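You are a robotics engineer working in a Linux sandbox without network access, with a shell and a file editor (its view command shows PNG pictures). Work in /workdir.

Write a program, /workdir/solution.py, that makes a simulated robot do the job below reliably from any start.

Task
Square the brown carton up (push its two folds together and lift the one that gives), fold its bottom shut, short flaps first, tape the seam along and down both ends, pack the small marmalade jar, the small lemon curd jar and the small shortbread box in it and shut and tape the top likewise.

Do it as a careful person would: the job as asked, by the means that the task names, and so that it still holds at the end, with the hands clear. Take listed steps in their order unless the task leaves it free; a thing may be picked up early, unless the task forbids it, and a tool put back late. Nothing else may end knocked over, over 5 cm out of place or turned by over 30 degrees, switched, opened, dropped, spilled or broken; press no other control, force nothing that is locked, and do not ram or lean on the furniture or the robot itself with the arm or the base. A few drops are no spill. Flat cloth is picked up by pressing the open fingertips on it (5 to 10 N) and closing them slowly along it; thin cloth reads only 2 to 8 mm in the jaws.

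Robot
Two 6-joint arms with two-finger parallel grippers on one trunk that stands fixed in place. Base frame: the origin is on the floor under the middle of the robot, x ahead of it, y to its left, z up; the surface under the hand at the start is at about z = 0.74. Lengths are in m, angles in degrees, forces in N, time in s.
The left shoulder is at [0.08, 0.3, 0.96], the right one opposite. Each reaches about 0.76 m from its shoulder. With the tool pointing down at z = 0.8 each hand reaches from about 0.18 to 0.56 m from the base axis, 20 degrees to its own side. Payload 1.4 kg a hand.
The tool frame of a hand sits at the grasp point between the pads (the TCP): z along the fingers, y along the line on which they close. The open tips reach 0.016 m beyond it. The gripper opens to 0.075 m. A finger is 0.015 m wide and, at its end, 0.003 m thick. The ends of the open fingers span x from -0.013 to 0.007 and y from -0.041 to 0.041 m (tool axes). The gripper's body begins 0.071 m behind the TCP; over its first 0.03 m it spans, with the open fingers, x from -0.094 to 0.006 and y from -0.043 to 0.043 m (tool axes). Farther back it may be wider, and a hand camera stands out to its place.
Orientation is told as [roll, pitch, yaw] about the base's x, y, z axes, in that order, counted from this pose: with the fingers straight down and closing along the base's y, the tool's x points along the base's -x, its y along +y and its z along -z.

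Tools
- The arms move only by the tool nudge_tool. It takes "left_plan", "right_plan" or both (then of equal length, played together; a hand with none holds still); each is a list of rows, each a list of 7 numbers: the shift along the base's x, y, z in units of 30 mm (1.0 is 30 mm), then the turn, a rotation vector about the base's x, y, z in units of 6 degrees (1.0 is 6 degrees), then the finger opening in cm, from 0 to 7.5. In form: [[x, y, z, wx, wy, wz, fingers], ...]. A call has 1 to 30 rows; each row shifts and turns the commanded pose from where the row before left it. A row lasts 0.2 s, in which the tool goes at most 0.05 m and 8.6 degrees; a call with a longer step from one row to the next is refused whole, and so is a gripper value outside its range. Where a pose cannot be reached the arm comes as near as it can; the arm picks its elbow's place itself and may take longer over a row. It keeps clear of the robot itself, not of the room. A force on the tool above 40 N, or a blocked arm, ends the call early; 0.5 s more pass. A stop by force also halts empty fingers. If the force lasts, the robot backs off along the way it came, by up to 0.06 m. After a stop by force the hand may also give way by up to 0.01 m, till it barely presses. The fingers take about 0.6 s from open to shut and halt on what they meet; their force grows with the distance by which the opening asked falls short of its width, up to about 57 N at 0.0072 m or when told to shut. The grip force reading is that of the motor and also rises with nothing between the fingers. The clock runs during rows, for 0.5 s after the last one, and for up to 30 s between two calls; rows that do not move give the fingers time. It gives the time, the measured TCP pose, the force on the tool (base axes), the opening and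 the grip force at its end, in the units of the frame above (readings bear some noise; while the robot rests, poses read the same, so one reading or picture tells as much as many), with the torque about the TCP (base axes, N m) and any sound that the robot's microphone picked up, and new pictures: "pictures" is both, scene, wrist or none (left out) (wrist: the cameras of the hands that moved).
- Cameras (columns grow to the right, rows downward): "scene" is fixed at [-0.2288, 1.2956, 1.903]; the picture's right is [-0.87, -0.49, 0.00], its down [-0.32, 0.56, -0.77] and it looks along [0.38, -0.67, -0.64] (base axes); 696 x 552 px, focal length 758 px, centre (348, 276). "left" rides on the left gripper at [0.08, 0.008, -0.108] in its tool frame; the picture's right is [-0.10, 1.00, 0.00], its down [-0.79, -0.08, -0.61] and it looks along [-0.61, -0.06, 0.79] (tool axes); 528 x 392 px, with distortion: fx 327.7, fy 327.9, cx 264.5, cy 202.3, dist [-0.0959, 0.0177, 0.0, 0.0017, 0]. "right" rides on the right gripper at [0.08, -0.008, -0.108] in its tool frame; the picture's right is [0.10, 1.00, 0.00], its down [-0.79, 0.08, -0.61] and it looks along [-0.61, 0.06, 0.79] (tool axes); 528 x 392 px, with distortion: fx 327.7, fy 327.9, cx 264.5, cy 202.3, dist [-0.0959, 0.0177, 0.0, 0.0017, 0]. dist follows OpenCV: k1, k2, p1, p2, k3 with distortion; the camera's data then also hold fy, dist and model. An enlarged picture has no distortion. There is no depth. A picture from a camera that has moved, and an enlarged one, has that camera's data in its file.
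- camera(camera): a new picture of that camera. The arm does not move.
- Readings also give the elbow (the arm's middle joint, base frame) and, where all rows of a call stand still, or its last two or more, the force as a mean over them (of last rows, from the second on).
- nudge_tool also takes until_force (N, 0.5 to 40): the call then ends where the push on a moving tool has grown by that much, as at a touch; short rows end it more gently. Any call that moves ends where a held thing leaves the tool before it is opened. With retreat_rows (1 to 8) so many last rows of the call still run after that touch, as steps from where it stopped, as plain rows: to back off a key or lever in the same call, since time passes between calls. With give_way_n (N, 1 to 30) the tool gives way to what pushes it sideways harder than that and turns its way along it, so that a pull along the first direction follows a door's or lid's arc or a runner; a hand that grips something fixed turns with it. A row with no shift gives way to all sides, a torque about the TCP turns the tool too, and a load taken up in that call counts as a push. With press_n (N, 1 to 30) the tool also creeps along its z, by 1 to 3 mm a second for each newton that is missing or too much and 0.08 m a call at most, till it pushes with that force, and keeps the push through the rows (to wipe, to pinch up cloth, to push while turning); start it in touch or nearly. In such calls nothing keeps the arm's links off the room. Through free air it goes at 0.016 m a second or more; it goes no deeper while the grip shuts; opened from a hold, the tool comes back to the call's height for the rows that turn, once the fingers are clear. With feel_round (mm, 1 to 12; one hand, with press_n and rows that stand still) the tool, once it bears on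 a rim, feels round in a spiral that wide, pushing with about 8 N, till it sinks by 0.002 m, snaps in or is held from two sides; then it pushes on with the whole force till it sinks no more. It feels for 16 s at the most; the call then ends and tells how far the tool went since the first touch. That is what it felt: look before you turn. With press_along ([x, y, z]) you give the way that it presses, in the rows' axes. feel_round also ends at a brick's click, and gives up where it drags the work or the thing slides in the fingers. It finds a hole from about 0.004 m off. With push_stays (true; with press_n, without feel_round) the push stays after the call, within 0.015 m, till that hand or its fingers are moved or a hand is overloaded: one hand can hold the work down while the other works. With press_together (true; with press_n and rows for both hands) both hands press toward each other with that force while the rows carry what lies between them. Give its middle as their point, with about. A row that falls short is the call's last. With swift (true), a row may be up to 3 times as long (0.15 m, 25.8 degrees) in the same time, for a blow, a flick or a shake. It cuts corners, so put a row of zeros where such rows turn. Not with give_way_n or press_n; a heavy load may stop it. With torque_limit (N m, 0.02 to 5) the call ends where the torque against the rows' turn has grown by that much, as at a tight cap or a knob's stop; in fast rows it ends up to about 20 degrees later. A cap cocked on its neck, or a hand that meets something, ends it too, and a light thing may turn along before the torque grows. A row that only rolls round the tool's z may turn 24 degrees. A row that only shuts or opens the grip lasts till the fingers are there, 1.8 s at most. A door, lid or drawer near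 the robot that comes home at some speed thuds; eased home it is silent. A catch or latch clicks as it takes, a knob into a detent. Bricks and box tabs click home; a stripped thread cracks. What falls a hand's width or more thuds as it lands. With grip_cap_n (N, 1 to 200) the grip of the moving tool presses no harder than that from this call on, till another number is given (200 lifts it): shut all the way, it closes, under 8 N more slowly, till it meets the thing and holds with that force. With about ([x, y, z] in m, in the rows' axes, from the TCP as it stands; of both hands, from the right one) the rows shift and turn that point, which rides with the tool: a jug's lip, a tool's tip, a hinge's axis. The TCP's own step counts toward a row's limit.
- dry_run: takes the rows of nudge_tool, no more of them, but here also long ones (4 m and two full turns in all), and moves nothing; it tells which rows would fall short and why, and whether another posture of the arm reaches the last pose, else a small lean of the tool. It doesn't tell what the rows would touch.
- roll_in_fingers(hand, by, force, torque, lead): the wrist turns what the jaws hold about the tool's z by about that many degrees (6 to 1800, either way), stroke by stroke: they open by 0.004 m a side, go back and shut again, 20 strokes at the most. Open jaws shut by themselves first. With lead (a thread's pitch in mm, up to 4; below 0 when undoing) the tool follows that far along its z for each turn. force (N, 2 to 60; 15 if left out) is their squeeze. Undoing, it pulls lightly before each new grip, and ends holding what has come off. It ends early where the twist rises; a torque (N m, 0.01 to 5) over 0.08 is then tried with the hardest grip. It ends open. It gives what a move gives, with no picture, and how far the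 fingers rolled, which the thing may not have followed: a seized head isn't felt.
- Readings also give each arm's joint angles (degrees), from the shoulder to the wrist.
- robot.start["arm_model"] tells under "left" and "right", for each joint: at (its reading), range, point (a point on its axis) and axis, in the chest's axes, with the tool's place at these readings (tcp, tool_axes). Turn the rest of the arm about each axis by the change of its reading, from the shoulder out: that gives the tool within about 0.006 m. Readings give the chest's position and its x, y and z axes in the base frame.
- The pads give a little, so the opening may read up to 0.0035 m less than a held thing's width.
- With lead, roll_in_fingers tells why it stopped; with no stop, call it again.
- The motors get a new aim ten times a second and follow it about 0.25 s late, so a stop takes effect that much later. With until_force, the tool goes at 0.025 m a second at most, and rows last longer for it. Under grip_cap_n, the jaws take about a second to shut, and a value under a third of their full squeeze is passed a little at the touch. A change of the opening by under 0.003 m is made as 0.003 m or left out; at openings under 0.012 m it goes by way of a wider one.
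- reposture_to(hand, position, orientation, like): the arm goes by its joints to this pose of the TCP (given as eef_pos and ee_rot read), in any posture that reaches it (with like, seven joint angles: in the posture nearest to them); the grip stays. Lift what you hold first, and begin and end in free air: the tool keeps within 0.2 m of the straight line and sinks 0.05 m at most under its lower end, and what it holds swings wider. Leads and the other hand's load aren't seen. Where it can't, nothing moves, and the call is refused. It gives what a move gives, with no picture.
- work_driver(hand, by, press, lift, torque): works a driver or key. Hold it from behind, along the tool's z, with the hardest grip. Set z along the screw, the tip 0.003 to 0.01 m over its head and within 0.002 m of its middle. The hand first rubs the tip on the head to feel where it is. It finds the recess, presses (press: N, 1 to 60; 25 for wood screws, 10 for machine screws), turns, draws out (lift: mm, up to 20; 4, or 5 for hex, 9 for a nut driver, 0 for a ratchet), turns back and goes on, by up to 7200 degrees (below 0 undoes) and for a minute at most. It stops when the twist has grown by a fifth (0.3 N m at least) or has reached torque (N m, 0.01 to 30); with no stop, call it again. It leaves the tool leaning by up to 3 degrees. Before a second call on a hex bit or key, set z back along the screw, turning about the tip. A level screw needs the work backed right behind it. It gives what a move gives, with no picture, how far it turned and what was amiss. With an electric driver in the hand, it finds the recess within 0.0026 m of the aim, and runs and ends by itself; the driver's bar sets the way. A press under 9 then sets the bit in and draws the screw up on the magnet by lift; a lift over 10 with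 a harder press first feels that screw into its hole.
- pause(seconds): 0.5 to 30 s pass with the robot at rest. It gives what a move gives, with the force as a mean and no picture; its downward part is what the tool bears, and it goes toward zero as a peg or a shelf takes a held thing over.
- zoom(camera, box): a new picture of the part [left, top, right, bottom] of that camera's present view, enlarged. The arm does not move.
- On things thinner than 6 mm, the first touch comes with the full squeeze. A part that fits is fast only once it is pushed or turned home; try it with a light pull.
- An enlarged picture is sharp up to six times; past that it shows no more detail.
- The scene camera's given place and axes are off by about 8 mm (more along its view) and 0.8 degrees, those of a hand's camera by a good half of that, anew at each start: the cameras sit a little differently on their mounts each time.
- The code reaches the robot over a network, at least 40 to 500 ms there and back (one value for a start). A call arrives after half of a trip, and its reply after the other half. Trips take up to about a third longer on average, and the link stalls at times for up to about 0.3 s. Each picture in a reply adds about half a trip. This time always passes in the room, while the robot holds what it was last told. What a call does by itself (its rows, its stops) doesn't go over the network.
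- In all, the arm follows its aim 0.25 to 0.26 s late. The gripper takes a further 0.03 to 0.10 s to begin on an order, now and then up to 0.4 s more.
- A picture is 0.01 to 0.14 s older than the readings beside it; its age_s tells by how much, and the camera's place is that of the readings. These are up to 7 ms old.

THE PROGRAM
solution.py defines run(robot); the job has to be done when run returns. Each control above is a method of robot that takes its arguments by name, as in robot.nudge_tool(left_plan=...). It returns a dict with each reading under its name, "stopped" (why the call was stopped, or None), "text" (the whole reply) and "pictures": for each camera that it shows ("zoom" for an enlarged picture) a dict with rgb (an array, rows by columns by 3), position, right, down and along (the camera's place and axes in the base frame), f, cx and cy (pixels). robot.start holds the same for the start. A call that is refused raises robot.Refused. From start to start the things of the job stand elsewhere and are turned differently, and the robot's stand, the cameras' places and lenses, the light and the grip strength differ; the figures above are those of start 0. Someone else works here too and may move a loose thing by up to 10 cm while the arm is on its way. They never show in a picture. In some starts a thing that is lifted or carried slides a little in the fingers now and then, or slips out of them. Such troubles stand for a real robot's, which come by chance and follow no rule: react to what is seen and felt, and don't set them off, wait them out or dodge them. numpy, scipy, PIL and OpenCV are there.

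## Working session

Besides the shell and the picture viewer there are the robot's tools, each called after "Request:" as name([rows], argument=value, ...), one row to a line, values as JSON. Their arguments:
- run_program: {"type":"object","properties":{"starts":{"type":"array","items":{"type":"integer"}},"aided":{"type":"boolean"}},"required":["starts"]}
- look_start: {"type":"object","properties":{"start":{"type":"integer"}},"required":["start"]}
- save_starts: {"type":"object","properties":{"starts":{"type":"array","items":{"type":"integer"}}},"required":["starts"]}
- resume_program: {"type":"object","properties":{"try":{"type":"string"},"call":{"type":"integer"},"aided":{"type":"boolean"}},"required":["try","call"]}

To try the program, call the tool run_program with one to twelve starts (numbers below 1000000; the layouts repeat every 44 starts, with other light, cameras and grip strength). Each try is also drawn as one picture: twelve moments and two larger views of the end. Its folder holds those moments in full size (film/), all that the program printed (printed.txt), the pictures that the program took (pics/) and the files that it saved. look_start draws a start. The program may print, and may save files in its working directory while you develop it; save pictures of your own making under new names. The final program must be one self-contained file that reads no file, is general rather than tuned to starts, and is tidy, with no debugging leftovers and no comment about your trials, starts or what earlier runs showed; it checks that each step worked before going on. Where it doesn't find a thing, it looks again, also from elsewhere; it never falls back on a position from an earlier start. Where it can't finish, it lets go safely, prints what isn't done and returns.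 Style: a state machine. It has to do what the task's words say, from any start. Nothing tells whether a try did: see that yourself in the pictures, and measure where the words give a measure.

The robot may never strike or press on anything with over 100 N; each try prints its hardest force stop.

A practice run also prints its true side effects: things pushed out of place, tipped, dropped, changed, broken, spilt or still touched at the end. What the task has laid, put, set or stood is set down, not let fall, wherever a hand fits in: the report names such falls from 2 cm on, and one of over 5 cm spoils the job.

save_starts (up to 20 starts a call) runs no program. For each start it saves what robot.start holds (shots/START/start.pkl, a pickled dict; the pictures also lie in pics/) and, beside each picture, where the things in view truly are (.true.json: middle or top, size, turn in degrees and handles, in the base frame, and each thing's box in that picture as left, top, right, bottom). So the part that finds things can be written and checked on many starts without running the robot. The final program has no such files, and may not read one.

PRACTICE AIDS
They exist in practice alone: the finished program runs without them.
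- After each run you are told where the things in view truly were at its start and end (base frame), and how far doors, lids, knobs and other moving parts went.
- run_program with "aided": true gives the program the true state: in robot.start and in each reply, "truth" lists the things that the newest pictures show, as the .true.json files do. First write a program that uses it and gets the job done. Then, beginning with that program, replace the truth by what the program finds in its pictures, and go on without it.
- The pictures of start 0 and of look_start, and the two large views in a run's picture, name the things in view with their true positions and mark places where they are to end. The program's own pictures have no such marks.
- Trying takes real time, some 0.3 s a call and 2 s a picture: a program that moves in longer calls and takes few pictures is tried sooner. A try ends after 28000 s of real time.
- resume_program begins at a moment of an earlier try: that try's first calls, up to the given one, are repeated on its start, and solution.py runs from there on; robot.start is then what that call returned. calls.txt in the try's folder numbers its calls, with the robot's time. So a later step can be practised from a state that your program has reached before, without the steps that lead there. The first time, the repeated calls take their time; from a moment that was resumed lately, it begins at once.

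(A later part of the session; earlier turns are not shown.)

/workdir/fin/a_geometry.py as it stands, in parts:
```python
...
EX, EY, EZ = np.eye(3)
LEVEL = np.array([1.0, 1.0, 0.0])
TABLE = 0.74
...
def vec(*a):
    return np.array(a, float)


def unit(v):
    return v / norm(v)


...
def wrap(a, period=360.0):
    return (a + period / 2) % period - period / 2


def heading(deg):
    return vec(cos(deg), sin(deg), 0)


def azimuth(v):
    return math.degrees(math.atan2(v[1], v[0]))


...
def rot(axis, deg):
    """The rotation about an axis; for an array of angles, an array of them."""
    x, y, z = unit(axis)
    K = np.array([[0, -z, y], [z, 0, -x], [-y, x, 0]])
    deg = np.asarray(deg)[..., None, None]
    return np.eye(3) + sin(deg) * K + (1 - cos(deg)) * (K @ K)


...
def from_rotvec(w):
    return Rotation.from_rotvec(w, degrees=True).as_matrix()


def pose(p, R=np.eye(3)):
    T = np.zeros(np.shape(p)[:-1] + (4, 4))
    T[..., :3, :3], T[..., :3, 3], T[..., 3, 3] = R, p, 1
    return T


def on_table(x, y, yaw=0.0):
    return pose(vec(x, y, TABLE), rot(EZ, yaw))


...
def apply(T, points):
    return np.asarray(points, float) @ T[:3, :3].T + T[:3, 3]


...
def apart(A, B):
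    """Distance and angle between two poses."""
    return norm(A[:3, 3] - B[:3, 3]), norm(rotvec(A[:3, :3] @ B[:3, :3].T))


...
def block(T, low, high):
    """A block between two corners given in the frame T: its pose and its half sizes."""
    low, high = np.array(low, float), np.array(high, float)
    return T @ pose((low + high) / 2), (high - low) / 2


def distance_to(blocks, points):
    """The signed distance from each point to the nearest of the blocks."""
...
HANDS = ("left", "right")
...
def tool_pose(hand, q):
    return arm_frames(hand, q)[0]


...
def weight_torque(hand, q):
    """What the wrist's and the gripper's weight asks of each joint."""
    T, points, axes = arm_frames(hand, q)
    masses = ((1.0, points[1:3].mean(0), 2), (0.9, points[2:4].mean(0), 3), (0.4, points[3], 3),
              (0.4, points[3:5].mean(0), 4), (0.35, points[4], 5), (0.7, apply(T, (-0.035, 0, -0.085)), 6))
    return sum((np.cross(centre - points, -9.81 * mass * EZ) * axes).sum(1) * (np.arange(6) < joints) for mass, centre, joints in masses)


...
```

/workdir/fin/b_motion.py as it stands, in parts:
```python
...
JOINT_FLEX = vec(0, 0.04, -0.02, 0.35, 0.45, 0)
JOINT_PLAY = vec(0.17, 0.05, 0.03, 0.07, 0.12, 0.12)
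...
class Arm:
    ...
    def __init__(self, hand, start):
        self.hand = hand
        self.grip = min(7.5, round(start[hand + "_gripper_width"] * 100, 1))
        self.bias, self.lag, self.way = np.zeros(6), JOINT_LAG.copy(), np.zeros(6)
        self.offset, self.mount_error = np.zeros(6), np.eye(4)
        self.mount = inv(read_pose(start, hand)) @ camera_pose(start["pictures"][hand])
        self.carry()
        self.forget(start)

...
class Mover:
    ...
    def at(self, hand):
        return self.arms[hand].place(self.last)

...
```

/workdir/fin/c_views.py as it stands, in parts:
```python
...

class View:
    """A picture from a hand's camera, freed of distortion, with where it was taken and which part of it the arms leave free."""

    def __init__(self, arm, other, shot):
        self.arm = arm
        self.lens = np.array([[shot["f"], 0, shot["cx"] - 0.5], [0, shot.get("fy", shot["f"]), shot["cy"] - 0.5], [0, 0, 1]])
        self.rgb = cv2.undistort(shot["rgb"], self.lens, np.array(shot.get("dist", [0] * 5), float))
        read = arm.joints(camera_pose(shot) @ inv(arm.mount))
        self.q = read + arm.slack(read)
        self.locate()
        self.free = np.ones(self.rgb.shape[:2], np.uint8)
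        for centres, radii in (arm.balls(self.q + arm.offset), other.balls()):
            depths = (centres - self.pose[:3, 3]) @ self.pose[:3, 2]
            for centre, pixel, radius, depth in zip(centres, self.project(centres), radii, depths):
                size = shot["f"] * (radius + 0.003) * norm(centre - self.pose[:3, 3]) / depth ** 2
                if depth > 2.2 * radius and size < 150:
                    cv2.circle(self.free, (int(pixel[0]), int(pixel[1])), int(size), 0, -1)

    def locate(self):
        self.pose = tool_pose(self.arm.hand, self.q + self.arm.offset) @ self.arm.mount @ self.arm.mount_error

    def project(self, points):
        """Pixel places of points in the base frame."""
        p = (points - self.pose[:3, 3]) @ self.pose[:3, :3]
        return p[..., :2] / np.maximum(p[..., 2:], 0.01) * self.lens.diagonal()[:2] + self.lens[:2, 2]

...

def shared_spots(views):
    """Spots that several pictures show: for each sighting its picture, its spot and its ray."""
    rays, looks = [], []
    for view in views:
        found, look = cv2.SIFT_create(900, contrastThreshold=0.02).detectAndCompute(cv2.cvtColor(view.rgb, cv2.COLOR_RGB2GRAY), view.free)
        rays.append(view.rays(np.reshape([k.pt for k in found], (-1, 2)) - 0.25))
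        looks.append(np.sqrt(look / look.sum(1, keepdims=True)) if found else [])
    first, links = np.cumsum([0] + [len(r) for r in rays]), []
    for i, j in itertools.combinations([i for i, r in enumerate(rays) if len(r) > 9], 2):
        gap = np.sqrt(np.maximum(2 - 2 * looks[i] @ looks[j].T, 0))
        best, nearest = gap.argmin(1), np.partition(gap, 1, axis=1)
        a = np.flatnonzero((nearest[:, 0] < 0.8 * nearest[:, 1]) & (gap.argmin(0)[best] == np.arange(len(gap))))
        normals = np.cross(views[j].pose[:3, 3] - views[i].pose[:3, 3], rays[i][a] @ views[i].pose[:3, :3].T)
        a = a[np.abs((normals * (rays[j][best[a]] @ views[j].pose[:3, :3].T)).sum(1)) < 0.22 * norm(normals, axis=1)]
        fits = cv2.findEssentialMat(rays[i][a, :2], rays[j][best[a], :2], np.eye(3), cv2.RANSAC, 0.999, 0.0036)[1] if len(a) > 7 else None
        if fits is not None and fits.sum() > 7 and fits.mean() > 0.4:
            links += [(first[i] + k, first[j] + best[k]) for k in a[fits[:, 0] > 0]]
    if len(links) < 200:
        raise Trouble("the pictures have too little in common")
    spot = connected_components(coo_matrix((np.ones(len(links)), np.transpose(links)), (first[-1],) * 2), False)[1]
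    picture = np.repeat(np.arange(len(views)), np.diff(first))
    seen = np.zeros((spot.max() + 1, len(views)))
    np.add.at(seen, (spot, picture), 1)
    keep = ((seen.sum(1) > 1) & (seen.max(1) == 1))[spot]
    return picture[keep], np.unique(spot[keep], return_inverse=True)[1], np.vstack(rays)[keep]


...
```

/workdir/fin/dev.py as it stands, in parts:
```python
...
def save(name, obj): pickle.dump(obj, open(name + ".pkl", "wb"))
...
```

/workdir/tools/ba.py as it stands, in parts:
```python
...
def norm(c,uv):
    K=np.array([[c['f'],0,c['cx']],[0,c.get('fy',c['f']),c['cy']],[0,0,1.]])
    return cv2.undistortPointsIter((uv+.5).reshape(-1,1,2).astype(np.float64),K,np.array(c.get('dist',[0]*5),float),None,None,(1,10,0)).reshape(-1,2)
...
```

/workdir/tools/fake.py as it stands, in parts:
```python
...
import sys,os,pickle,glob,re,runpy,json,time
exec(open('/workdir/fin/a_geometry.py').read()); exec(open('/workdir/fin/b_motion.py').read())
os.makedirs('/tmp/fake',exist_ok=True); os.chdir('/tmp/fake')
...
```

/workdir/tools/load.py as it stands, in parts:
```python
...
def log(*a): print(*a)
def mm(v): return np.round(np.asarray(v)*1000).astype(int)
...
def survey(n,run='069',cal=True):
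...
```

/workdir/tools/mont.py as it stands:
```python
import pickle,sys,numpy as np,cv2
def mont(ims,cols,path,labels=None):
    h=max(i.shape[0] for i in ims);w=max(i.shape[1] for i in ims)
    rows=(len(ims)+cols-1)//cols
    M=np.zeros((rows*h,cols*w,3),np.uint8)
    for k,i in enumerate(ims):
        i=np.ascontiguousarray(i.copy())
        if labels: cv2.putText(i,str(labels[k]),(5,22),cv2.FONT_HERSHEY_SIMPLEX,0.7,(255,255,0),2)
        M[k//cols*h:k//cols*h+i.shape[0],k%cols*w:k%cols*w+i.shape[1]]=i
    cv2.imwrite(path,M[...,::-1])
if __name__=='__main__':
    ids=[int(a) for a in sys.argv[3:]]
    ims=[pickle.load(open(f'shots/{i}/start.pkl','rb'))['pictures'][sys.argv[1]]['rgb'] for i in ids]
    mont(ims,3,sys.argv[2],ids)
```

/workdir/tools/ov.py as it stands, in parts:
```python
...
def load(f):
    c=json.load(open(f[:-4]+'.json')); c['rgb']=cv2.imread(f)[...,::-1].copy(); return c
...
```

View /workdir/view/m.png

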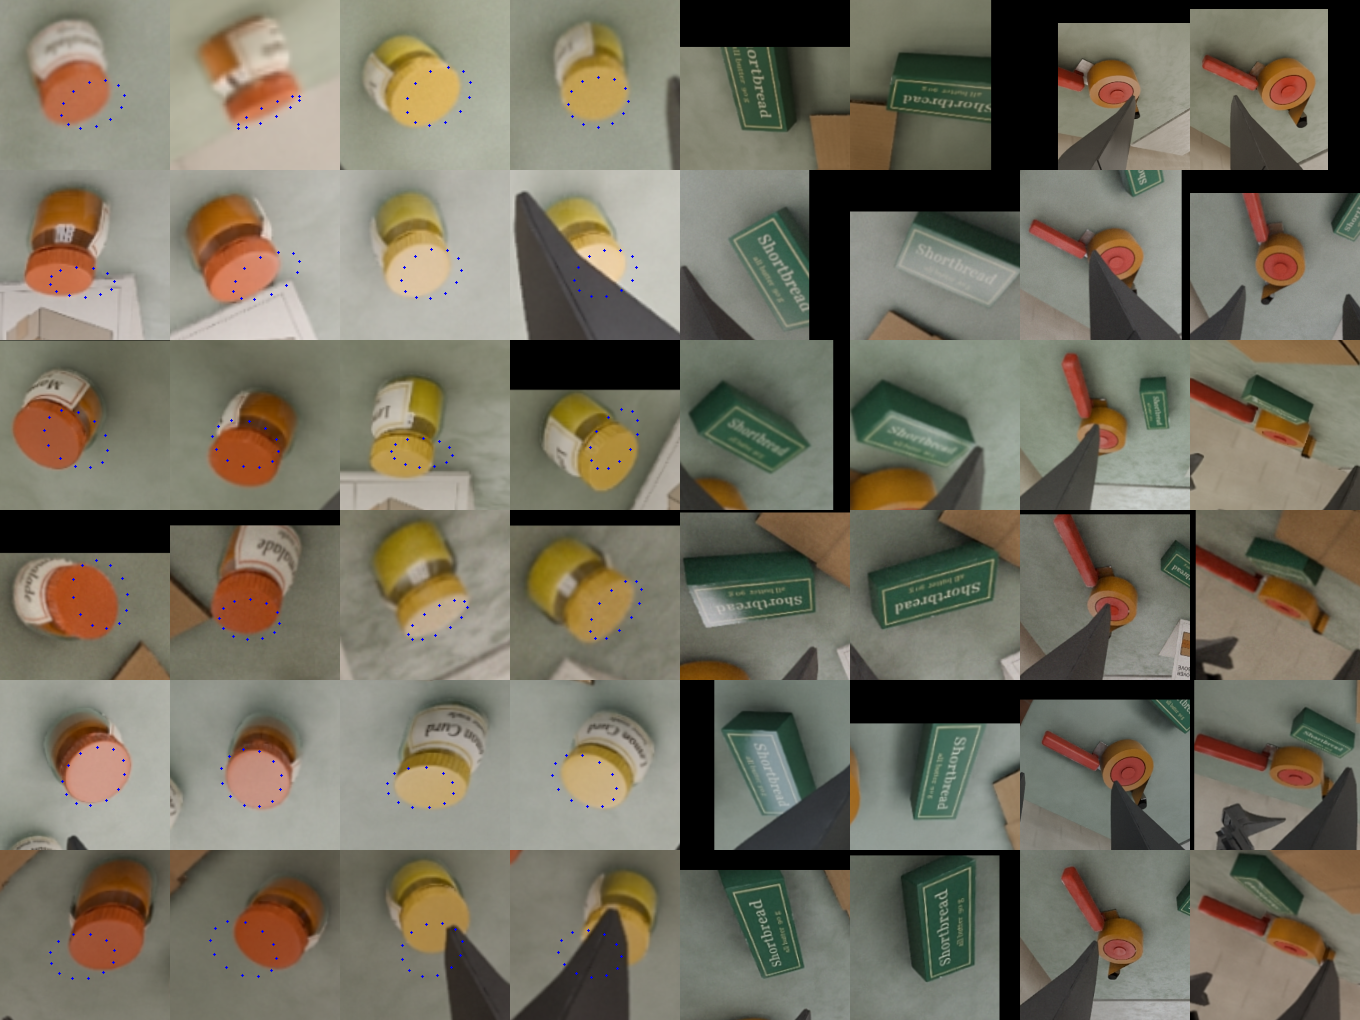

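```bash
cd /workdir && python3 - <<'E'
s=open('fin/c_views.py').read()
s=s.replace('''        self.free = np.ones(self.rgb.shape[:2], np.uint8)
''','''        self.maps, self.free = {}, np.ones(self.rgb.shape[:2], np.uint8)
''')
s=s.replace('''0, -1)

    def locate''','''0, -1)
        self.free[230:] = cv2.erode(self.free, np.ones((1, 25)))[230:]
        self.free[-60:] = 0

    def locate''')
s=s.replace('''

def shared_spots''','''
    def sample(self, image, points):
        """What an image of this picture's size holds where the points are seen; zero where they are not."""
        return cv2.remap(np.float32(image), np.float32(self.project(points)), None, cv2.INTER_NEAREST)

    def hues(self):
        """Red against green and blue against green, the table's tint taken off."""
        light = np.log(cv2.GaussianBlur(np.float32(self.rgb), None, 0.8) + 4)
        return light[..., [0, 2]] - light[..., [1]] - self.arm.tint

    def evidence(self, colour):
        """For each pixel, from -1 to 1, how much it speaks for a colour or for an edge."""
        if colour not in self.maps:
            if colour == "edge":
                light = np.log(cv2.GaussianBlur(np.float32(self.rgb), None, 1.0) + 10)
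                score = np.tanh(norm(np.gradient(light, axis=(0, 1)), axis=0).max(-1) / 0.05) - 0.3
            else:
                low, high, soft, least = COLOURS[colour]
                hues = self.hues()
                score = np.clip(np.minimum(hues - low, high - hues).min(-1) / soft, least, 1)
            self.maps[colour] = np.float32(score * self.free)
        return self.maps[colour]


def shared_spots''')
s=s.replace('''

class View:''','''

# The lowest and the highest hues of each colour, how softly it ends, and how much a pixel of another colour speaks against it.
COLOURS = {"table": ((-0.045, -0.07), (0.035, 0.06), 0.02, -1), "card": ((0.13, -0.9), (0.62, -0.08), 0.06, -1),
           "green": ((-2, -2), (-0.13, 0.3), 0.08, -1), "printed green": ((-2, -2), (-0.1, 0.3), 0.08, -0.3),
           "orange": ((0.22, -2), (2, 0.1), 0.08, -1), "marmalade": ((0.3, -2), (2, 0.1), 0.08, -0.2),
           "yellow": ((0.03, -3), (0.4, -0.2), 0.06, -1), "curd": ((0.0, -3), (0.35, -0.35), 0.06, -0.2),
           "red": ((0.4, -0.45), (3, 0.3), 0.1, -1), "amber": ((0.22, -3), (1.0, -0.15), 0.1, -1)}


class View:''')
open('fin/c_views.py','w').write(s)
s=open('fin/b_motion.py').read()
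s=s.replace("self.offset, self.mount_error = np.zeros(6), np.eye(4)","self.offset, self.mount_error, self.tint = np.zeros(6), np.eye(4), vec(-0.03, -0.1)")
open('fin/b_motion.py','w').write(s)
E
cat > fin/d_things.py <<'E'


# ---------------------------------------------------------------- finding things

CELL = 0.005
GRID = np.stack(np.meshgrid(np.arange(0.0, 1.0, CELL), np.arange(-0.8, 0.8, CELL), [0.0], indexing="ij"), -1)[:, :, 0]


def cuboid(low, high):
    return np.array(list(itertools.product(*zip(low, high))), float)


def drum(x, y, radius, low, high):
    return np.array([vec(x, y, z) + radius * heading(a) for a in range(0, 360, 20) for z in (low, high)])


def outline(pixels):
    return cv2.convexHull(np.int32(np.round(pixels * 8)))


def agreement(views, parts):
    """How well the pictures bear out convex parts (corners and a colour each, the hindmost first): a score, and the share that fits."""
    score = fitting = seen = 0
    for view in views:
        pixels = [view.project(corners) for corners, _ in parts]
        low = np.maximum(np.vstack(pixels).min(0) - 2, 0).astype(int)
        high = np.minimum(np.vstack(pixels).max(0) + 3, view.free.shape[::-1]).astype(int)
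        if (high - low).min() < 3:
            continue
        window, drawn = np.s_[low[1]:high[1], low[0]:high[0]], np.zeros((high - low)[::-1], np.uint8)
        for i, p in enumerate(pixels):
            cv2.fillConvexPoly(drawn, outline(p - low), i + 1, shift=3)
        for colour in {colour for _, colour in parts}:
            inside = cv2.LUT(drawn, np.uint8([0] + [c == colour for _, c in parts] + [0] * (255 - len(parts)))) & view.free[window]
            count = cv2.countNonZero(inside)
            fitting, seen = fitting + count * cv2.mean(view.evidence(colour)[window], inside)[0], seen + count
        border = cv2.morphologyEx(drawn, cv2.MORPH_GRADIENT, np.uint8([[0, 1, 0], [1, 1, 1], [0, 1, 0]]))
        score += cv2.countNonZero(border) * cv2.mean(view.evidence("edge")[window], border)[0]
    return score + fitting, fitting / (seen + 100)


def fit(views, shape, guess, steps):
    """The numbers, from `guess` on, for which the pictures best bear out shape(numbers), and how well they do."""
    best, found = agreement(views, shape(guess)), np.array(guess, float)
    moves = [d * sign for d in np.diag(steps) if d.any() for sign in (1, -1)]
    for scale in (1, 0.5, 0.25, 0.12, 0.06):
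        for _ in range(12):
            before = found
            for d in moves + [None]:
                trial = 2 * found - before if d is None else found + scale * d
                score = agreement(views, shape(trial))
                if score[0] > best[0]:
                    best, found = score, trial
            if found is before:
                break
    return found, best


def from_above(views, colour, height):
    """A map of the table: how much the pictures speak for a colour at this height over each place."""
    points = GRID + EZ * (TABLE + height)
    return sum(v.sample(v.evidence(colour), points) for v in views) / (sum(v.sample(v.free, points) for v in views) + 0.3)


class Thing:
    """A rigid thing that lies on the table: its coloured parts, its bulk and, once it is found, its pose."""

    def __init__(self, name, parts, bulk, turns):
        self.name, self.parts, self.bulk, self.turns = name, parts, bulk, turns
        self.pose = None

    def shape(self, place):
        return [(apply(on_table(*place), corners), colour) for corners, colour in self.parts]

    def blocks(self, T=None):
        return [block(self.pose if T is None else T, low, high) for low, high in self.bulk]

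    def refine(self, views, T):
        """The pose near T that the pictures bear out best, and how well they do."""
        near = sorted(views, key=lambda v: -v.sample(v.free, apply(T, np.vstack([c for c, _ in self.parts]))[None]).mean() / apart(v.pose, T)[0])
        place, score = fit(near[:6], self.shape, (*T[:2, 3], azimuth(T[:3, 0])), (0.012, 0.012, 6 * (len(self.turns) > 1)))
        return on_table(*place), score[1]

    def search(self, views, allowed):
        """The likeliest pose with its middle in the allowed part of the map, and how well the pictures bear it out."""
        maps, best = [from_above(views, colour, corners[:, 2].max()) for corners, colour in self.parts], (-np.inf,)
        for turn in self.turns:
            drawn = np.zeros((101, 101), np.uint8)
            for i, (corners, _) in enumerate(self.parts):
                cv2.fillConvexPoly(drawn, outline((corners @ rot(EZ, turn).T)[:, 1::-1] / CELL + 50), i + 1, shift=3)
            around = np.float32(cv2.dilate(drawn, np.ones((9, 9))) > 0) - (cv2.dilate(drawn, np.ones((5, 5))) > 0)
            score = sum(cv2.filter2D(m, -1, np.float32(drawn == i + 1)) for i, m in enumerate(maps))
            score = np.where(allowed, score - 0.5 * cv2.filter2D(np.maximum(maps[-1], 0), -1, around), -np.inf)
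            best = max(best, (score.max(), *GRID.reshape(-1, 3)[score.argmax(), :2], turn))
        return self.refine(views, on_table(*best[1:]))


def jar(name, filling, lid):
    return Thing(name, [(drum(0, 0, 0.024, 0.003, 0.04), filling), (drum(0, 0, 0.0205, 0.05, 0.062), lid)], [((-0.024, -0.024, 0), (0.024, 0.024, 0.062))], [0])


def shortbread():
    low, high = (-0.055, -0.025, 0), (0.055, 0.025, 0.04)
    return Thing("shortbread box", [(cuboid(low, high), "green"), (cuboid((*low[:2], 0.04), high), "printed green")], [(low, high)], range(0, 180, 15))


def tape_gun():
    parts = [(cuboid((-0.1535, -0.028, 0.013), (-0.025, -0.004, 0.045)), "red"), (drum(0.0365, 0.0095, 0.053, 0.005, 0.053), "amber"),
             (drum(0.0365, 0.0095, 0.036, 0.053, 0.055), "red")]
    bulk = [((-0.154, -0.03, 0), (-0.02, -0.002, 0.047)), ((-0.017, -0.045, 0), (0.09, 0.063, 0.058)), ((0.07, -0.063, 0), (0.154, 0.0, 0.058))]
    return Thing("tape gun", parts, bulk, range(0, 360, 12))


def flat_carton():
    low, high = (-0.172, -0.1165, 0), (0.172, 0.1165, 0.011)
    return Thing("carton", [(cuboid(low, high), "card")], [(low, high)], range(0, 180, 10))
E
cat >> tools/load.py <<'E'
def fr(t): return on_table(*t['centre'][:2],t.get('yaw',0))
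def tint(arms,V):
    for a in arms.values():
        P=GRID[60:120,80:240]+EZ*TABLE
        H=np.vstack([v.sample(v.hues(),P)[v.sample(v.free,P)>0] for v in V if v.arm is a]); a.tint=a.tint+np.median(H[np.abs(H).max(1)<.15],0)
def true_poses(tr,n):
    c=tr.get('brown carton') or [t for f in glob.glob(f'/workdir/shots/{n}/pics/*.true.json') for t in json.load(open(f))['things'] if t['name']=='brown carton']
    if isinstance(c,list): c=c[0] if c else None
    a,b=np.array(tr['brown carton left wall']['centre']),np.array(tr['brown carton back wall']['centre']); u=unit((b-a)*LEVEL)
    C=(a+b)/2+u*.015
    return {'carton':on_table(C[0],C[1],azimuth(u)),'gun':fr(tr['red tape gun']),'short':fr(tr['small shortbread box']),'marm':fr(tr['small marmalade jar']),'lemon':fr(tr['small lemon curd jar'])}
def draw(v,parts):
    im=v.rgb.copy()
    for c,_ in parts: cv2.polylines(im,[outline(v.project(c))],True,(0,255,255),1,cv2.LINE_AA,shift=3)
    return im
E
cat > /tmp/t.py <<'E'
exec(open('/workdir/tools/load.py').read())
E=[];ims=[]
for n in range(12):
    arms,V,tr,pts=survey(n); tint(arms,V); TP=true_poses(tr,n); t=time.time()
    TH={'carton':flat_carton(),'gun':tape_gun(),'short':shortbread(),'marm':jar('m','marmalade','orange'),'lemon':jar('l','curd','yellow')}
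    ok=(GRID[...,0]>.15)&(GRID[...,0]<.75)&(np.abs(GRID[...,1])<.6); out=[]
    for k,th in TH.items():
        th.pose,sc=th.search(V,ok); ok&=distance_to(th.blocks(),GRID+EZ*.745)>.015
        out.append(f"{k} {mm(th.pose[:2,3]-TP[k][:2,3])} {0 if len(th.turns)==1 else wrap(azimuth(th.pose[:3,0])-azimuth(TP[k][:3,0]),180):.1f} {sc:.2f}")
    print(n,' | '.join(out),round(time.time()-t,1))
    if n in(4,9):
        parts=[p for th in TH.values() for p in th.shape((*th.pose[:2,3],azimuth(th.pose[:3,0])))]
        ims+=[draw(V[i],parts)[:260] for i in (2,3,12,13,19,21)]
mont(ims,3,'/workdir/view/m.png')
E
python3 /tmp/t.py
```

```text
0 carton [-10  -1] -1.2 0.91 | gun [-18  -5] -1.1 0.81 | short [-13  -4] 1.6 0.63 | marm [ 233 -473] 0.0 0.35 | lemon [-1 -7] 0.0 0.61 4.0
1 carton [ -5 -12] -1.6 0.92 | gun [-15  -8] -3.0 0.73 | short [-11  -8] -1.6 0.51 | marm [  6 -10] 0.0 0.46 | lemon [  2 -13] 0.0 0.47 2.6
2 carton [-13  -5] -0.5 0.94 | gun [-17  -7] 0.1 0.88 | short [-15  -9] -0.9 0.54 | marm [ 159 -372] 0.0 0.54 | lemon [-4 -9] 0.0 0.45 2.6
3 carton [-7  8] 1.5 0.87 | gun [-4  4] 0.6 0.85 | short [-4  3] 0.3 0.58 | marm [ 221 -452] 0.0 0.44 | lemon [-7  3] 0.0 0.74 2.6
4 carton [-15  -1] -1.8 0.88 | gun [-21  -6] -2.1 0.88 | short [-20  -1] -2.3 0.48 | marm [ -8 -12] 0.0 0.73 | lemon [-6 -7] 0.0 0.34 2.7
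5 carton [  0 -11] -1.5 0.91 | gun [-16 -16] -2.1 0.63 | short [-10 -15] -2.4 0.70 | marm [ 16 -11] 0.0 0.56 | lemon [ 10 -18] 0.0 0.48 2.6
6 carton [-11   9] 0.8 0.89 | gun [-3  8] 1.2 0.86 | short [-6  7] 1.2 0.68 | marm [-10   1] 0.0 0.79 | lemon [-14   4] 0.0 0.33 2.7
7 carton [-16   9] 0.7 0.85 | gun [-8 15] 1.3 0.73 | short [-8  9] 0.6 0.80 | marm [-16   6] 0.0 0.83 | lemon [-18   3] 0.0 0.67 2.7
8 carton [ -9 -10] -1.9 0.89 | gun [-16 -11] -0.8 0.77 | short [-13 -12] -1.5 0.73 | marm [ 140 -220] 0.0 0.31 | lemon [ -4 -14] 0.0 0.53 2.6
9 carton [-11  -2] 0.3 0.91 | gun [-15   1] -0.7 0.82 | short [-13   0] -0.7 0.73 | marm [-8  0] 0.0 0.60 | lemon [-11   1] 0.0 0.56 2.7
10 carton [-12   7] 0.5 0.87 | gun [-13   7] 1.5 0.65 | short [-12   6] 0.3 0.60 | marm [-331 -663] 0.0 0.67 | lemon [-18   4] 0.0 0.64 2.6
11 carton [3 7] 0.9 0.83 | gun [4 8] 2.6 0.86 | short [2 9] 1.0 0.49 | marm [-3  3] 0.0 0.70 | lemon [ 310 -422] 0.0 0.05 2.6
```

View /workdir/view/m.png

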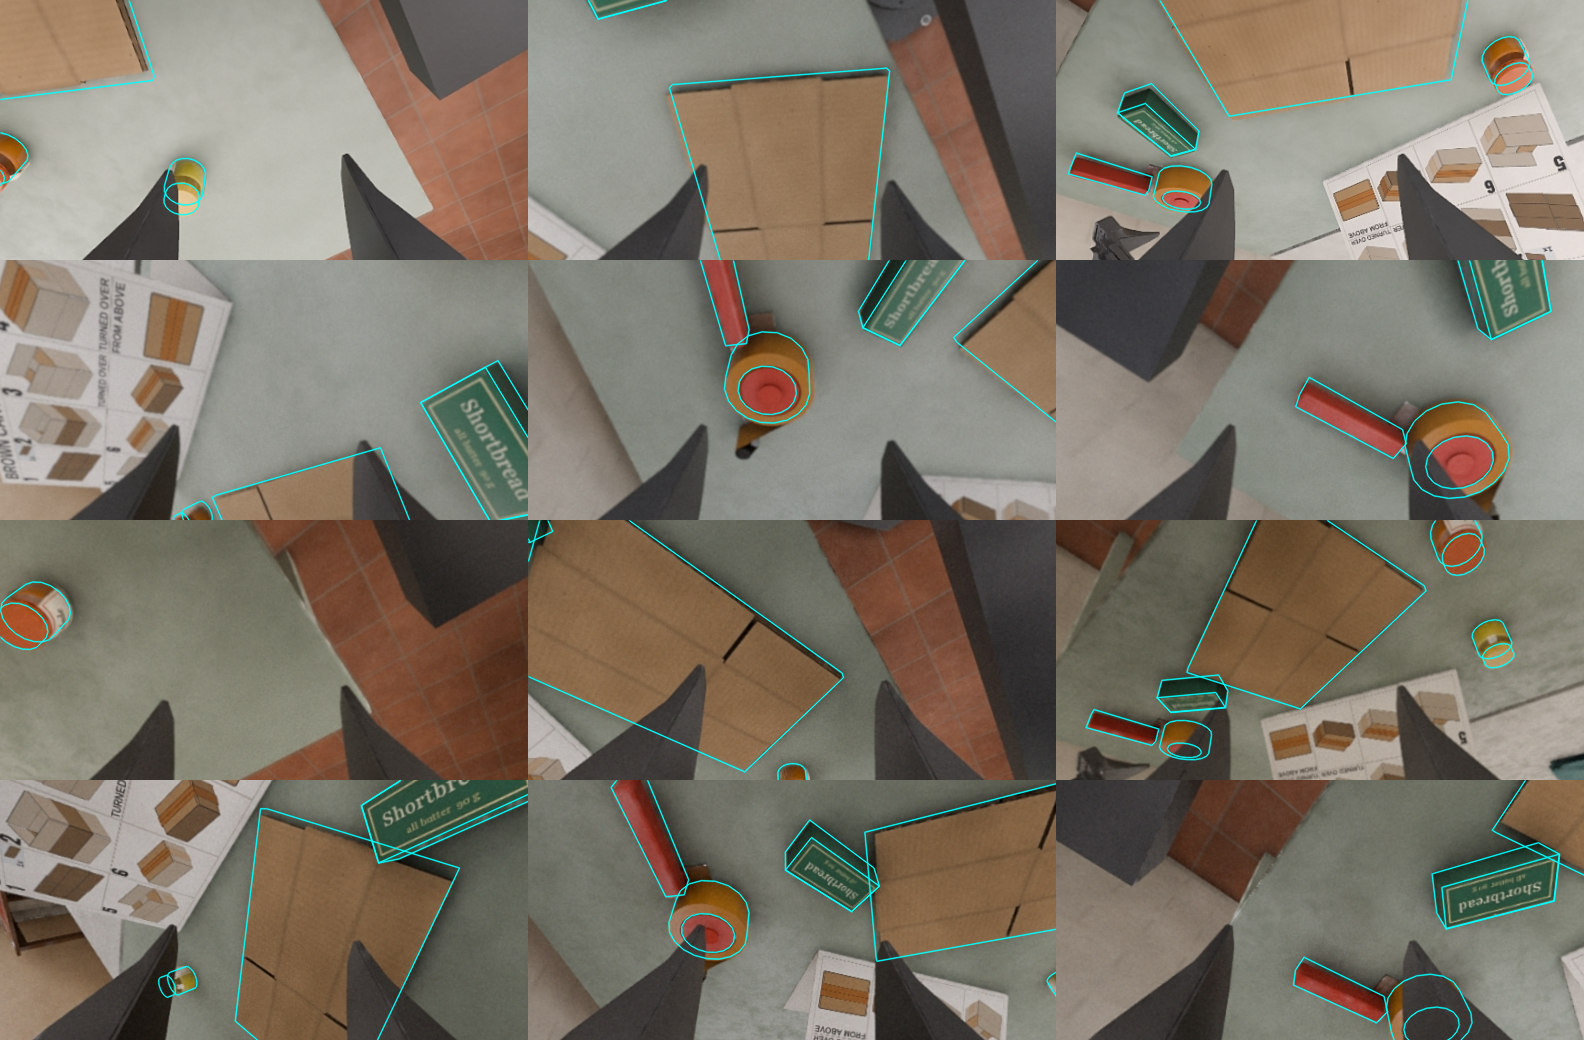

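```bash
cd /workdir && cat > /tmp/t.py <<'E'
exec(open('/workdir/tools/load.py').read())
OUT={}
for n in range(12):
    arms,V,tr,pts=survey(n); tint(arms,V); TP=true_poses(tr,n)
    TH={'carton':flat_carton(),'gun':tape_gun(),'short':shortbread(),'marm':jar('m','marmalade','orange'),'lemon':jar('l','curd','yellow')}
    ctrl=[]
    for k,th in TH.items():
        z={'carton':.01,'gun':.04,'short':.03,'marm':.055,'lemon':.055}[k]
        near=sorted(V,key=lambda v:-v.sample(v.free,apply(TP[k],np.vstack([c for c,_ in th.parts]))[None]).mean()/apart(v.pose,TP[k])[0])[:10]
        sh=lambda x:[(c+EZ*x[3],col) for c,col in th.shape(x[:3])]
        x,sc=fit(near,sh,(*TP[k][:2,3],azimuth(TP[k][:3,0]),0),(.012,.012,4*(len(th.turns)>1),.006))
        for loc in {'carton':[(-.15,0,z),(.15,0,z)],'gun':[(.0365,.0095,z)]}.get(k,[(0,0,z)]):
            p=apply(on_table(*x[:3]),loc)+EZ*x[3]; P=apply(TP[k],loc)
            ctrl.append((k,P,p,[(V.index(v),v.rays(v.project(p))) for v in near[:7] if v.sample(v.free,p[None,None])[0,0]>0]))
    print(n,[(c[0][:2],mm(c[2]-c[1]).tolist()) for c in ctrl])
    pic,spot,rays=shared_spots(V)
    W=[]
    for v,k in zip(V,range(99)):
        W.append(dict(h=v.arm.hand,q=v.q,mount=v.arm.mount))
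    D=pickle.load(open(f'/workdir/runs/069_start{n}/survey.pkl','rb'))['data']
    for w,way in zip(W,[np.zeros(6)]*2+[d[1] for d in D]):
        w['way']=way; w['tau']=weight_torque(w['h'],w['q']); w['read']=w['q']-(JOINT_FLEX*w['tau']-JOINT_PLAY*way)
    OUT[n]=(W,pic,spot,rays,ctrl)
pickle.dump(OUT,open('/tmp/ctrl.pkl','wb'))
E
python3 /tmp/t.py; python3 - <<'E'
import pickle,json
s=pickle.load(open('/workdir/shots/3/start.pkl','rb'))
m=s['arm_model']; print(type(m)); 
import numpy as np
for h in ('left',):
    for k,v in m[h].items(): print(k,v)
E
```

```text
0 [('ca', [-7, -7, -7]), ('ca', [-8, -7, -7]), ('gu', [-16, -6, -1]), ('sh', [-13, -3, 4]), ('ma', [-2, -11, -2]), ('le', [-1, -6, -2])]
1 [('ca', [0, -11, -2]), ('ca', [-9, -12, -2]), ('gu', [-14, -10, 1]), ('sh', [-13, -7, 4]), ('ma', [5, -10, 2]), ('le', [1, -13, 0])]
2 [('ca', [-11, -7, -4]), ('ca', [-13, -8, -4]), ('gu', [-17, -7, -2]), ('sh', [-13, -8, -4]), ('ma', [-5, -11, -3]), ('le', [-6, -11, 4])]
3 [('ca', [-11, 4, -5]), ('ca', [-4, 0, -5]), ('gu', [-2, 4, -3]), ('sh', [-4, 3, -1]), ('ma', [-8, 4, -1]), ('le', [-9, 1, 9])]
4 [('ca', [-14, -7, 2]), ('ca', [-20, -4, 2]), ('gu', [-24, -4, 5]), ('sh', [-22, -3, 6]), ('ma', [-13, -11, 4]), ('le', [-12, -12, 6])]
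5 [('ca', [3, -9, -4]), ('ca', [0, -8, -4]), ('gu', [-12, -21, -5]), ('sh', [-8, -16, -4]), ('ma', [15, -12, 0]), ('le', [9, -18, -1])]
6 [('ca', [-16, 5, -3]), ('ca', [-6, 8, -3]), ('gu', [-5, 10, 2]), ('sh', [-6, 7, -1]), ('ma', [-11, 0, 6]), ('le', [-14, 4, -1])]
7 [('ca', [-17, 7, -8]), ('ca', [-7, 5, -8]), ('gu', [-4, 13, -6]), ('sh', [-8, 10, -3]), ('ma', [-16, 6, -1]), ('le', [-17, 4, -2])]
8 [('ca', [-5, -12, -7]), ('ca', [-8, -12, -7]), ('gu', [-15, -13, -1]), ('sh', [-13, -12, -1]), ('ma', [-6, -16, -5]), ('le', [-1, -14, -4])]
9 [('ca', [-12, -2, 0]), ('ca', [-11, -2, 0]), ('gu', [-14, -1, -1]), ('sh', [-13, 1, 0]), ('ma', [-12, 1, 5]), ('le', [-12, 0, 1])]
10 [('ca', [-9, 3, -9]), ('ca', [-6, 3, -9]), ('gu', [-6, 7, -9]), ('sh', [-6, 6, -9]), ('ma', [-9, 6, -6]), ('le', [-7, 5, -11])]
11 [('ca', [-3, 7, -8]), ('ca', [3, 11, -8]), ('gu', [4, 9, -1]), ('sh', [2, 9, -3]), ('ma', [-5, 1, 5]), ('le', [-4, 4, -2])]
<class 'dict'>
at [-23.07, 9.08, 0.0, 99.5, 70.7, 90.82, -22.49]
range [[-148.0, 173.0], [-88.0, 118.0], [0.0, 0.0], [2.0, 175.0], [-88.0, 88.0], [2.0, 178.0], [-118.0, 118.0]]
point [[0.06, 0.3, -0.0409], [0.0784, 0.3078, 0.0], [0.0784, 0.3078, 0.0], [0.1168, 0.3242, 0.2607], [0.348, 0.4227, 0.2395], [0.3852, 0.4385, 0.166], [0.3491, 0.4237, 0.1302]]
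axis [[0.0, 0.0, -1.0], [-0.3919, 0.92, 0.0], [0.0, 0.0, 0.0], [-0.3919, 0.92, 0.0], [-0.3919, 0.92, 0.0], [0.9199, 0.3919, 0.0126], [-0.0059, -0.0181, 0.9998]]
slides [False, False, False, False, False, False, False]
tcp [0.3058, 0.4256, -0.001]
tool_axes [[-0.9999, -0.0102, -0.0061], [-0.0103, 0.9998, 0.0181], [0.0059, 0.0181, -0.9998]]
```

```bash
cd /workdir && cat > tools/joint.py <<'E'
exec(open('/workdir/tools/load.py').read())
OUT=pickle.load(open('/tmp/ctrl.pkl','rb'))
def cams(W,e,sh):
    out=np.zeros((len(W),4,4))
    for k,h in enumerate(HANDS):
        I=[i for i,w in enumerate(W) if w['h']==h]; p=e[12*k:12*k+12]; g=lambda key:np.array([W[i][key] for i in I])
        q=g('read')+p[:6]+sh[:6]*g('tau')-sh[6:12]*g('way')+sh[12:18]*np.tanh(g('tau')/.05)+sh[18:24]
        out[I]=tool_pose(h,q)@W[I[0]]['mount']@pose(p[6:9]+sh[24:27],from_rotvec(p[9:]+sh[27:30]))
    return out
def system(S,x,sig,tol,control,state):
    W,picture,spot,rays,ctrl=S; N=len(x)
    C=cams(W,x[:24],x[24:]); moved=np.array([cams(W,y[:24],y[24:]) for y in x+1e-3*np.diag(sig)])
    spin=moved[...,:3,:3]@C[:,:3,:3].transpose(0,2,1); M=np.concatenate([moved[...,:3,3]-C[:,:3,3],spin[...,[2,0,1],[1,2,0]]],-1).transpose(1,2,0)/1e-3
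    def per(v):
        t=np.zeros((spot.max()+1,*v.shape[1:])); np.add.at(t,spot,v); return t
    R,eye=C[picture,:3,:3],C[picture,:3,3]
    if tol>1.9/330 or 'p' not in state:
        al=(R@rays[...,None])/norm(rays,axis=1)[:,None,None]; ac=np.eye(3)*1.00001-al@al.transpose(0,2,1); state['p']=np.linalg.solve(per(ac),per(ac@eye[...,None]+1e-5*al))[...,0]
    def rows(P,pic,rays,tol):
        R=C[pic,:3,:3]; reach=P-C[pic,:3,3]; p=(reach[:,None]@R)[:,0]; z=np.maximum(p[:,2:],.05); off=p[:,:2]/z-rays[:,:2]
        w=((p[:,2]>.05)/np.hypot(tol,norm(off,axis=1)))[:,None,None]; bp=w*(R[...,:2]-R[...,2:]*(p[:,:2]/z)[:,None]).transpose(0,2,1)/z[...,None]
        return bp,np.concatenate([np.concatenate([-bp,np.cross(bp,reach[:,None])],2)@M[pic],w*off[...,None]],2),norm(off,axis=1)*330
    for k in range(3):
        bp,J,e=rows(state['p'][spot],picture,rays,tol); pull=per(bp.transpose(0,2,1)@J); shift=np.linalg.solve(per(bp.transpose(0,2,1)@bp)+10*np.eye(3),pull)
        if k<2: state['p']=state['p']-shift[...,-1]
    H=J.reshape(-1,N+1).T@J.reshape(-1,N+1)-pull.reshape(-1,N+1).T@shift.reshape(-1,N+1); state['shift']=shift; state['e']=np.median(e)
    ob=[(P,i,r) for k,P,p,o in ctrl for i,r in o if k!='carton']
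    _,J,e=rows(np.array([o[0] for o in ob]),np.array([o[1] for o in ob]),np.array([o[2] for o in ob]),max(tol,2/330)); state['ec']=np.median(e)
    er=[]
    for k,P,p,o in ctrl:
        d=np.array([unit(C[i,:3,:3]@r) for i,r in o]); A=np.eye(3)-d[:,:,None]*d[:,None]; er.append(np.linalg.solve(A.sum(0),(A@C[[i for i,_ in o],:3,3][...,None]).sum(0))[:,0]-P)
    state['er']=np.array(er)
    return H*WEIGHT+(J.reshape(-1,N+1).T@J.reshape(-1,N+1)*4 if control else 0)
WEIGHT=1
def solve(own,shsig,sh,control,tols=(30,10,4,2,1.5,1,1,1,1),ns=range(12)):
    sig=np.r_[own,own,np.maximum(shsig,1e-6)]; E={n:np.zeros(24) for n in ns}; ST={n:{} for n in ns}; sh0=sh.copy(); sh=sh.copy()
    for tol in tols:
        A=np.eye(30); b=(sh-sh0)/sig[24:]; keep={}
        for n in ns:
            H=system(OUT[n],np.r_[E[n],sh],sig,tol/330,control,ST[n]); K=np.linalg.solve(H[:24,:24]+np.eye(24),np.c_[H[:24,24:54],H[:24,54]+E[n]/sig[:24]]); keep[n]=K
            if tol<3: A+=H[24:54,24:54]-H[24:54,:24]@K[:,:30]; b+=H[24:54,54]-H[24:54,:24]@K[:,30]
        ds=-np.linalg.solve(A,b); sh+=ds*sig[24:]
        for n in ns:
            de=-keep[n]@np.r_[ds,1]; E[n]+=de*sig[:24]; ST[n]['p']=ST[n]['p']-ST[n]['shift']@np.r_[de,ds,1]
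    er=np.vstack([ST[n]['er'] for n in ns]); print('px',np.mean([ST[n]['e'] for n in ns]).round(3),'ctrl px',np.mean([ST[n]['ec'] for n in ns]).round(2),'err mean',mm(er.mean(0)),'rms',(np.sqrt((er**2).mean(0))*1000).round(1),'max',mm(np.abs(er).max(0)))
    return np.array([E[n] for n in ns]).reshape(-1,12),sh
SH=np.r_[JOINT_FLEX,JOINT_PLAY,np.zeros(18)]
if __name__=='__main__':
    own=np.r_[[1]*3,[2]*3,.004,.004,.006,[.45]*3]
    E,sh=solve(own,np.r_[[.1]*3,[.5]*3,[.2]*6,[.3]*6,[.3]*6,[.001]*3,[.1]*3],SH,True)
    print(sh.reshape(5,6)); E[:,6:9]*=1000; print(E.round(1)); print(E.mean(0),E.std(0)); np.save('/tmp/sh.npy',sh)
E
time python3 tools/joint.py
```

```text
px 0.391 ctrl px 3.87 err mean [-2 -1 -2] rms [4.8 4.4 4.1] max [13 12 11]
[[-0.     0.02   0.094  0.295 -0.077 -0.211]
 [ 0.196  0.034  0.008  0.072  0.159  0.097]
 [-0.     0.332 -0.564  0.062  0.041 -0.001]
 [-0.232  0.332 -0.564  0.375 -0.107  0.145]
 [ 0.    -0.     0.    -0.014  0.036 -0.006]]
[[  0.    0.1  -0.1  -0.   -1.3   0.7   0.5   4.3  -3.   -0.1  -0.1  -0.1]
 [ -1.2   0.7  -0.7   3.   -1.5   0.6   5.7  -1.1   1.9  -0.4   0.1  -0.1]
 [  0.8  -0.8   0.9  -2.6   0.7  -0.1  -2.5   5.   -0.1   0.3   0.1   0.2]
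 [ -1.5   0.2  -0.6   2.   -2.1   2.1   4.9  -4.3   5.8   0.5   0.1   0. ]
 [  0.5   0.2  -0.    0.1  -1.6   0.9  -0.1   4.3 -11.4   0.3  -0.2  -0.2]
 [ -0.1   0.2  -0.2   2.6   2.2  -1.1   2.    1.1   0.6  -0.4   0.3   0.1]
 [ -0.2   0.5  -0.3   0.5   0.1  -1.2   1.2  -1.7   1.8  -0.5  -0.3  -0.2]
 [  0.7   0.1  -0.5   0.2   1.   -0.    2.1  -2.5  -6.5   0.4  -0.   -0.1]
 [  0.7  -0.2   0.4   0.4   1.4   1.6  -0.7   1.9  -4.   -0.    0.5   0.3]
 [ -1.1   0.7  -1.4   5.4  -1.1  -0.7  -0.7  -4.7   5.8   0.6  -0.1  -0.1]
 [  2.   -1.6   2.   -5.9   3.8   4.8  -2.    4.2  -1.7   0.1   0.3   0. ]
 [ -0.7   0.1  -0.8   1.5  -0.4  -0.3  -2.2  -6.7   5.6   0.4  -0.4  -0.3]
 [ -1.1   0.6  -0.3   1.7  -1.9  -1.9  -2.8   1.2  -5.3  -0.1   0.3   0.5]
 [  0.   -0.2   0.1  -0.6  -1.    0.1   0.4  -1.7   4.4  -0.5  -0.2  -0.2]
 [ -0.2   0.9   0.1   1.4   0.6  -2.7  -6.   -0.1   1.8  -0.2   0.3   0.6]
 [ -0.3  -0.3  -0.1   0.2  -2.2  -0.1  -0.6  -0.4   2.1  -0.3  -0.    0. ]
 [ -0.2   0.7  -0.4  -1.   -2.7   2.6   0.6  -1.4   8.1   0.   -0.2  -0.3]
 [ -0.7   0.8  -0.8   2.1   1.5  -1.2  -1.8   1.8   6.5   0.3  -0.2  -0.2]
 [  0.7  -0.2  -0.8   2.6   2.1   2.7   3.7  -3.8  -0.5   0.3   0.1  -0.2]
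 [ -1.1  -0.2  -0.7   3.3  -2.4  -1.6  -0.9   2.6   2.3  -0.4   0.3   0.1]
 [  1.2   0.4  -1.    1.5   3.7  -2.4   4.3  -0.4  -7.9  -0.    0.2   0.2]
 [ -0.8   0.5  -0.9   1.6  -2.8   0.   -0.9  -2.7  -2.9   0.1   0.1   0.1]
 [ -0.2   0.2   0.2  -1.2   0.6   2.5  -1.7   1.5  -2.   -0.5   0.   -0.1]
 [  0.2   0.1  -0.1  -1.8  -1.5   1.1   1.2   3.1   6.2  -0.3  -0.2  -0.1]]
[-0.108  0.154 -0.261  0.696 -0.199  0.268  0.146 -0.022  0.325 -0.011  0.03  -0.005] [0.827 0.543 0.686 2.234 1.908 1.772 2.653 3.1   4.951 0.339 0.226 0.224]
real	0m6.055s
user	0m11.770s
sys	0m0.092s
```

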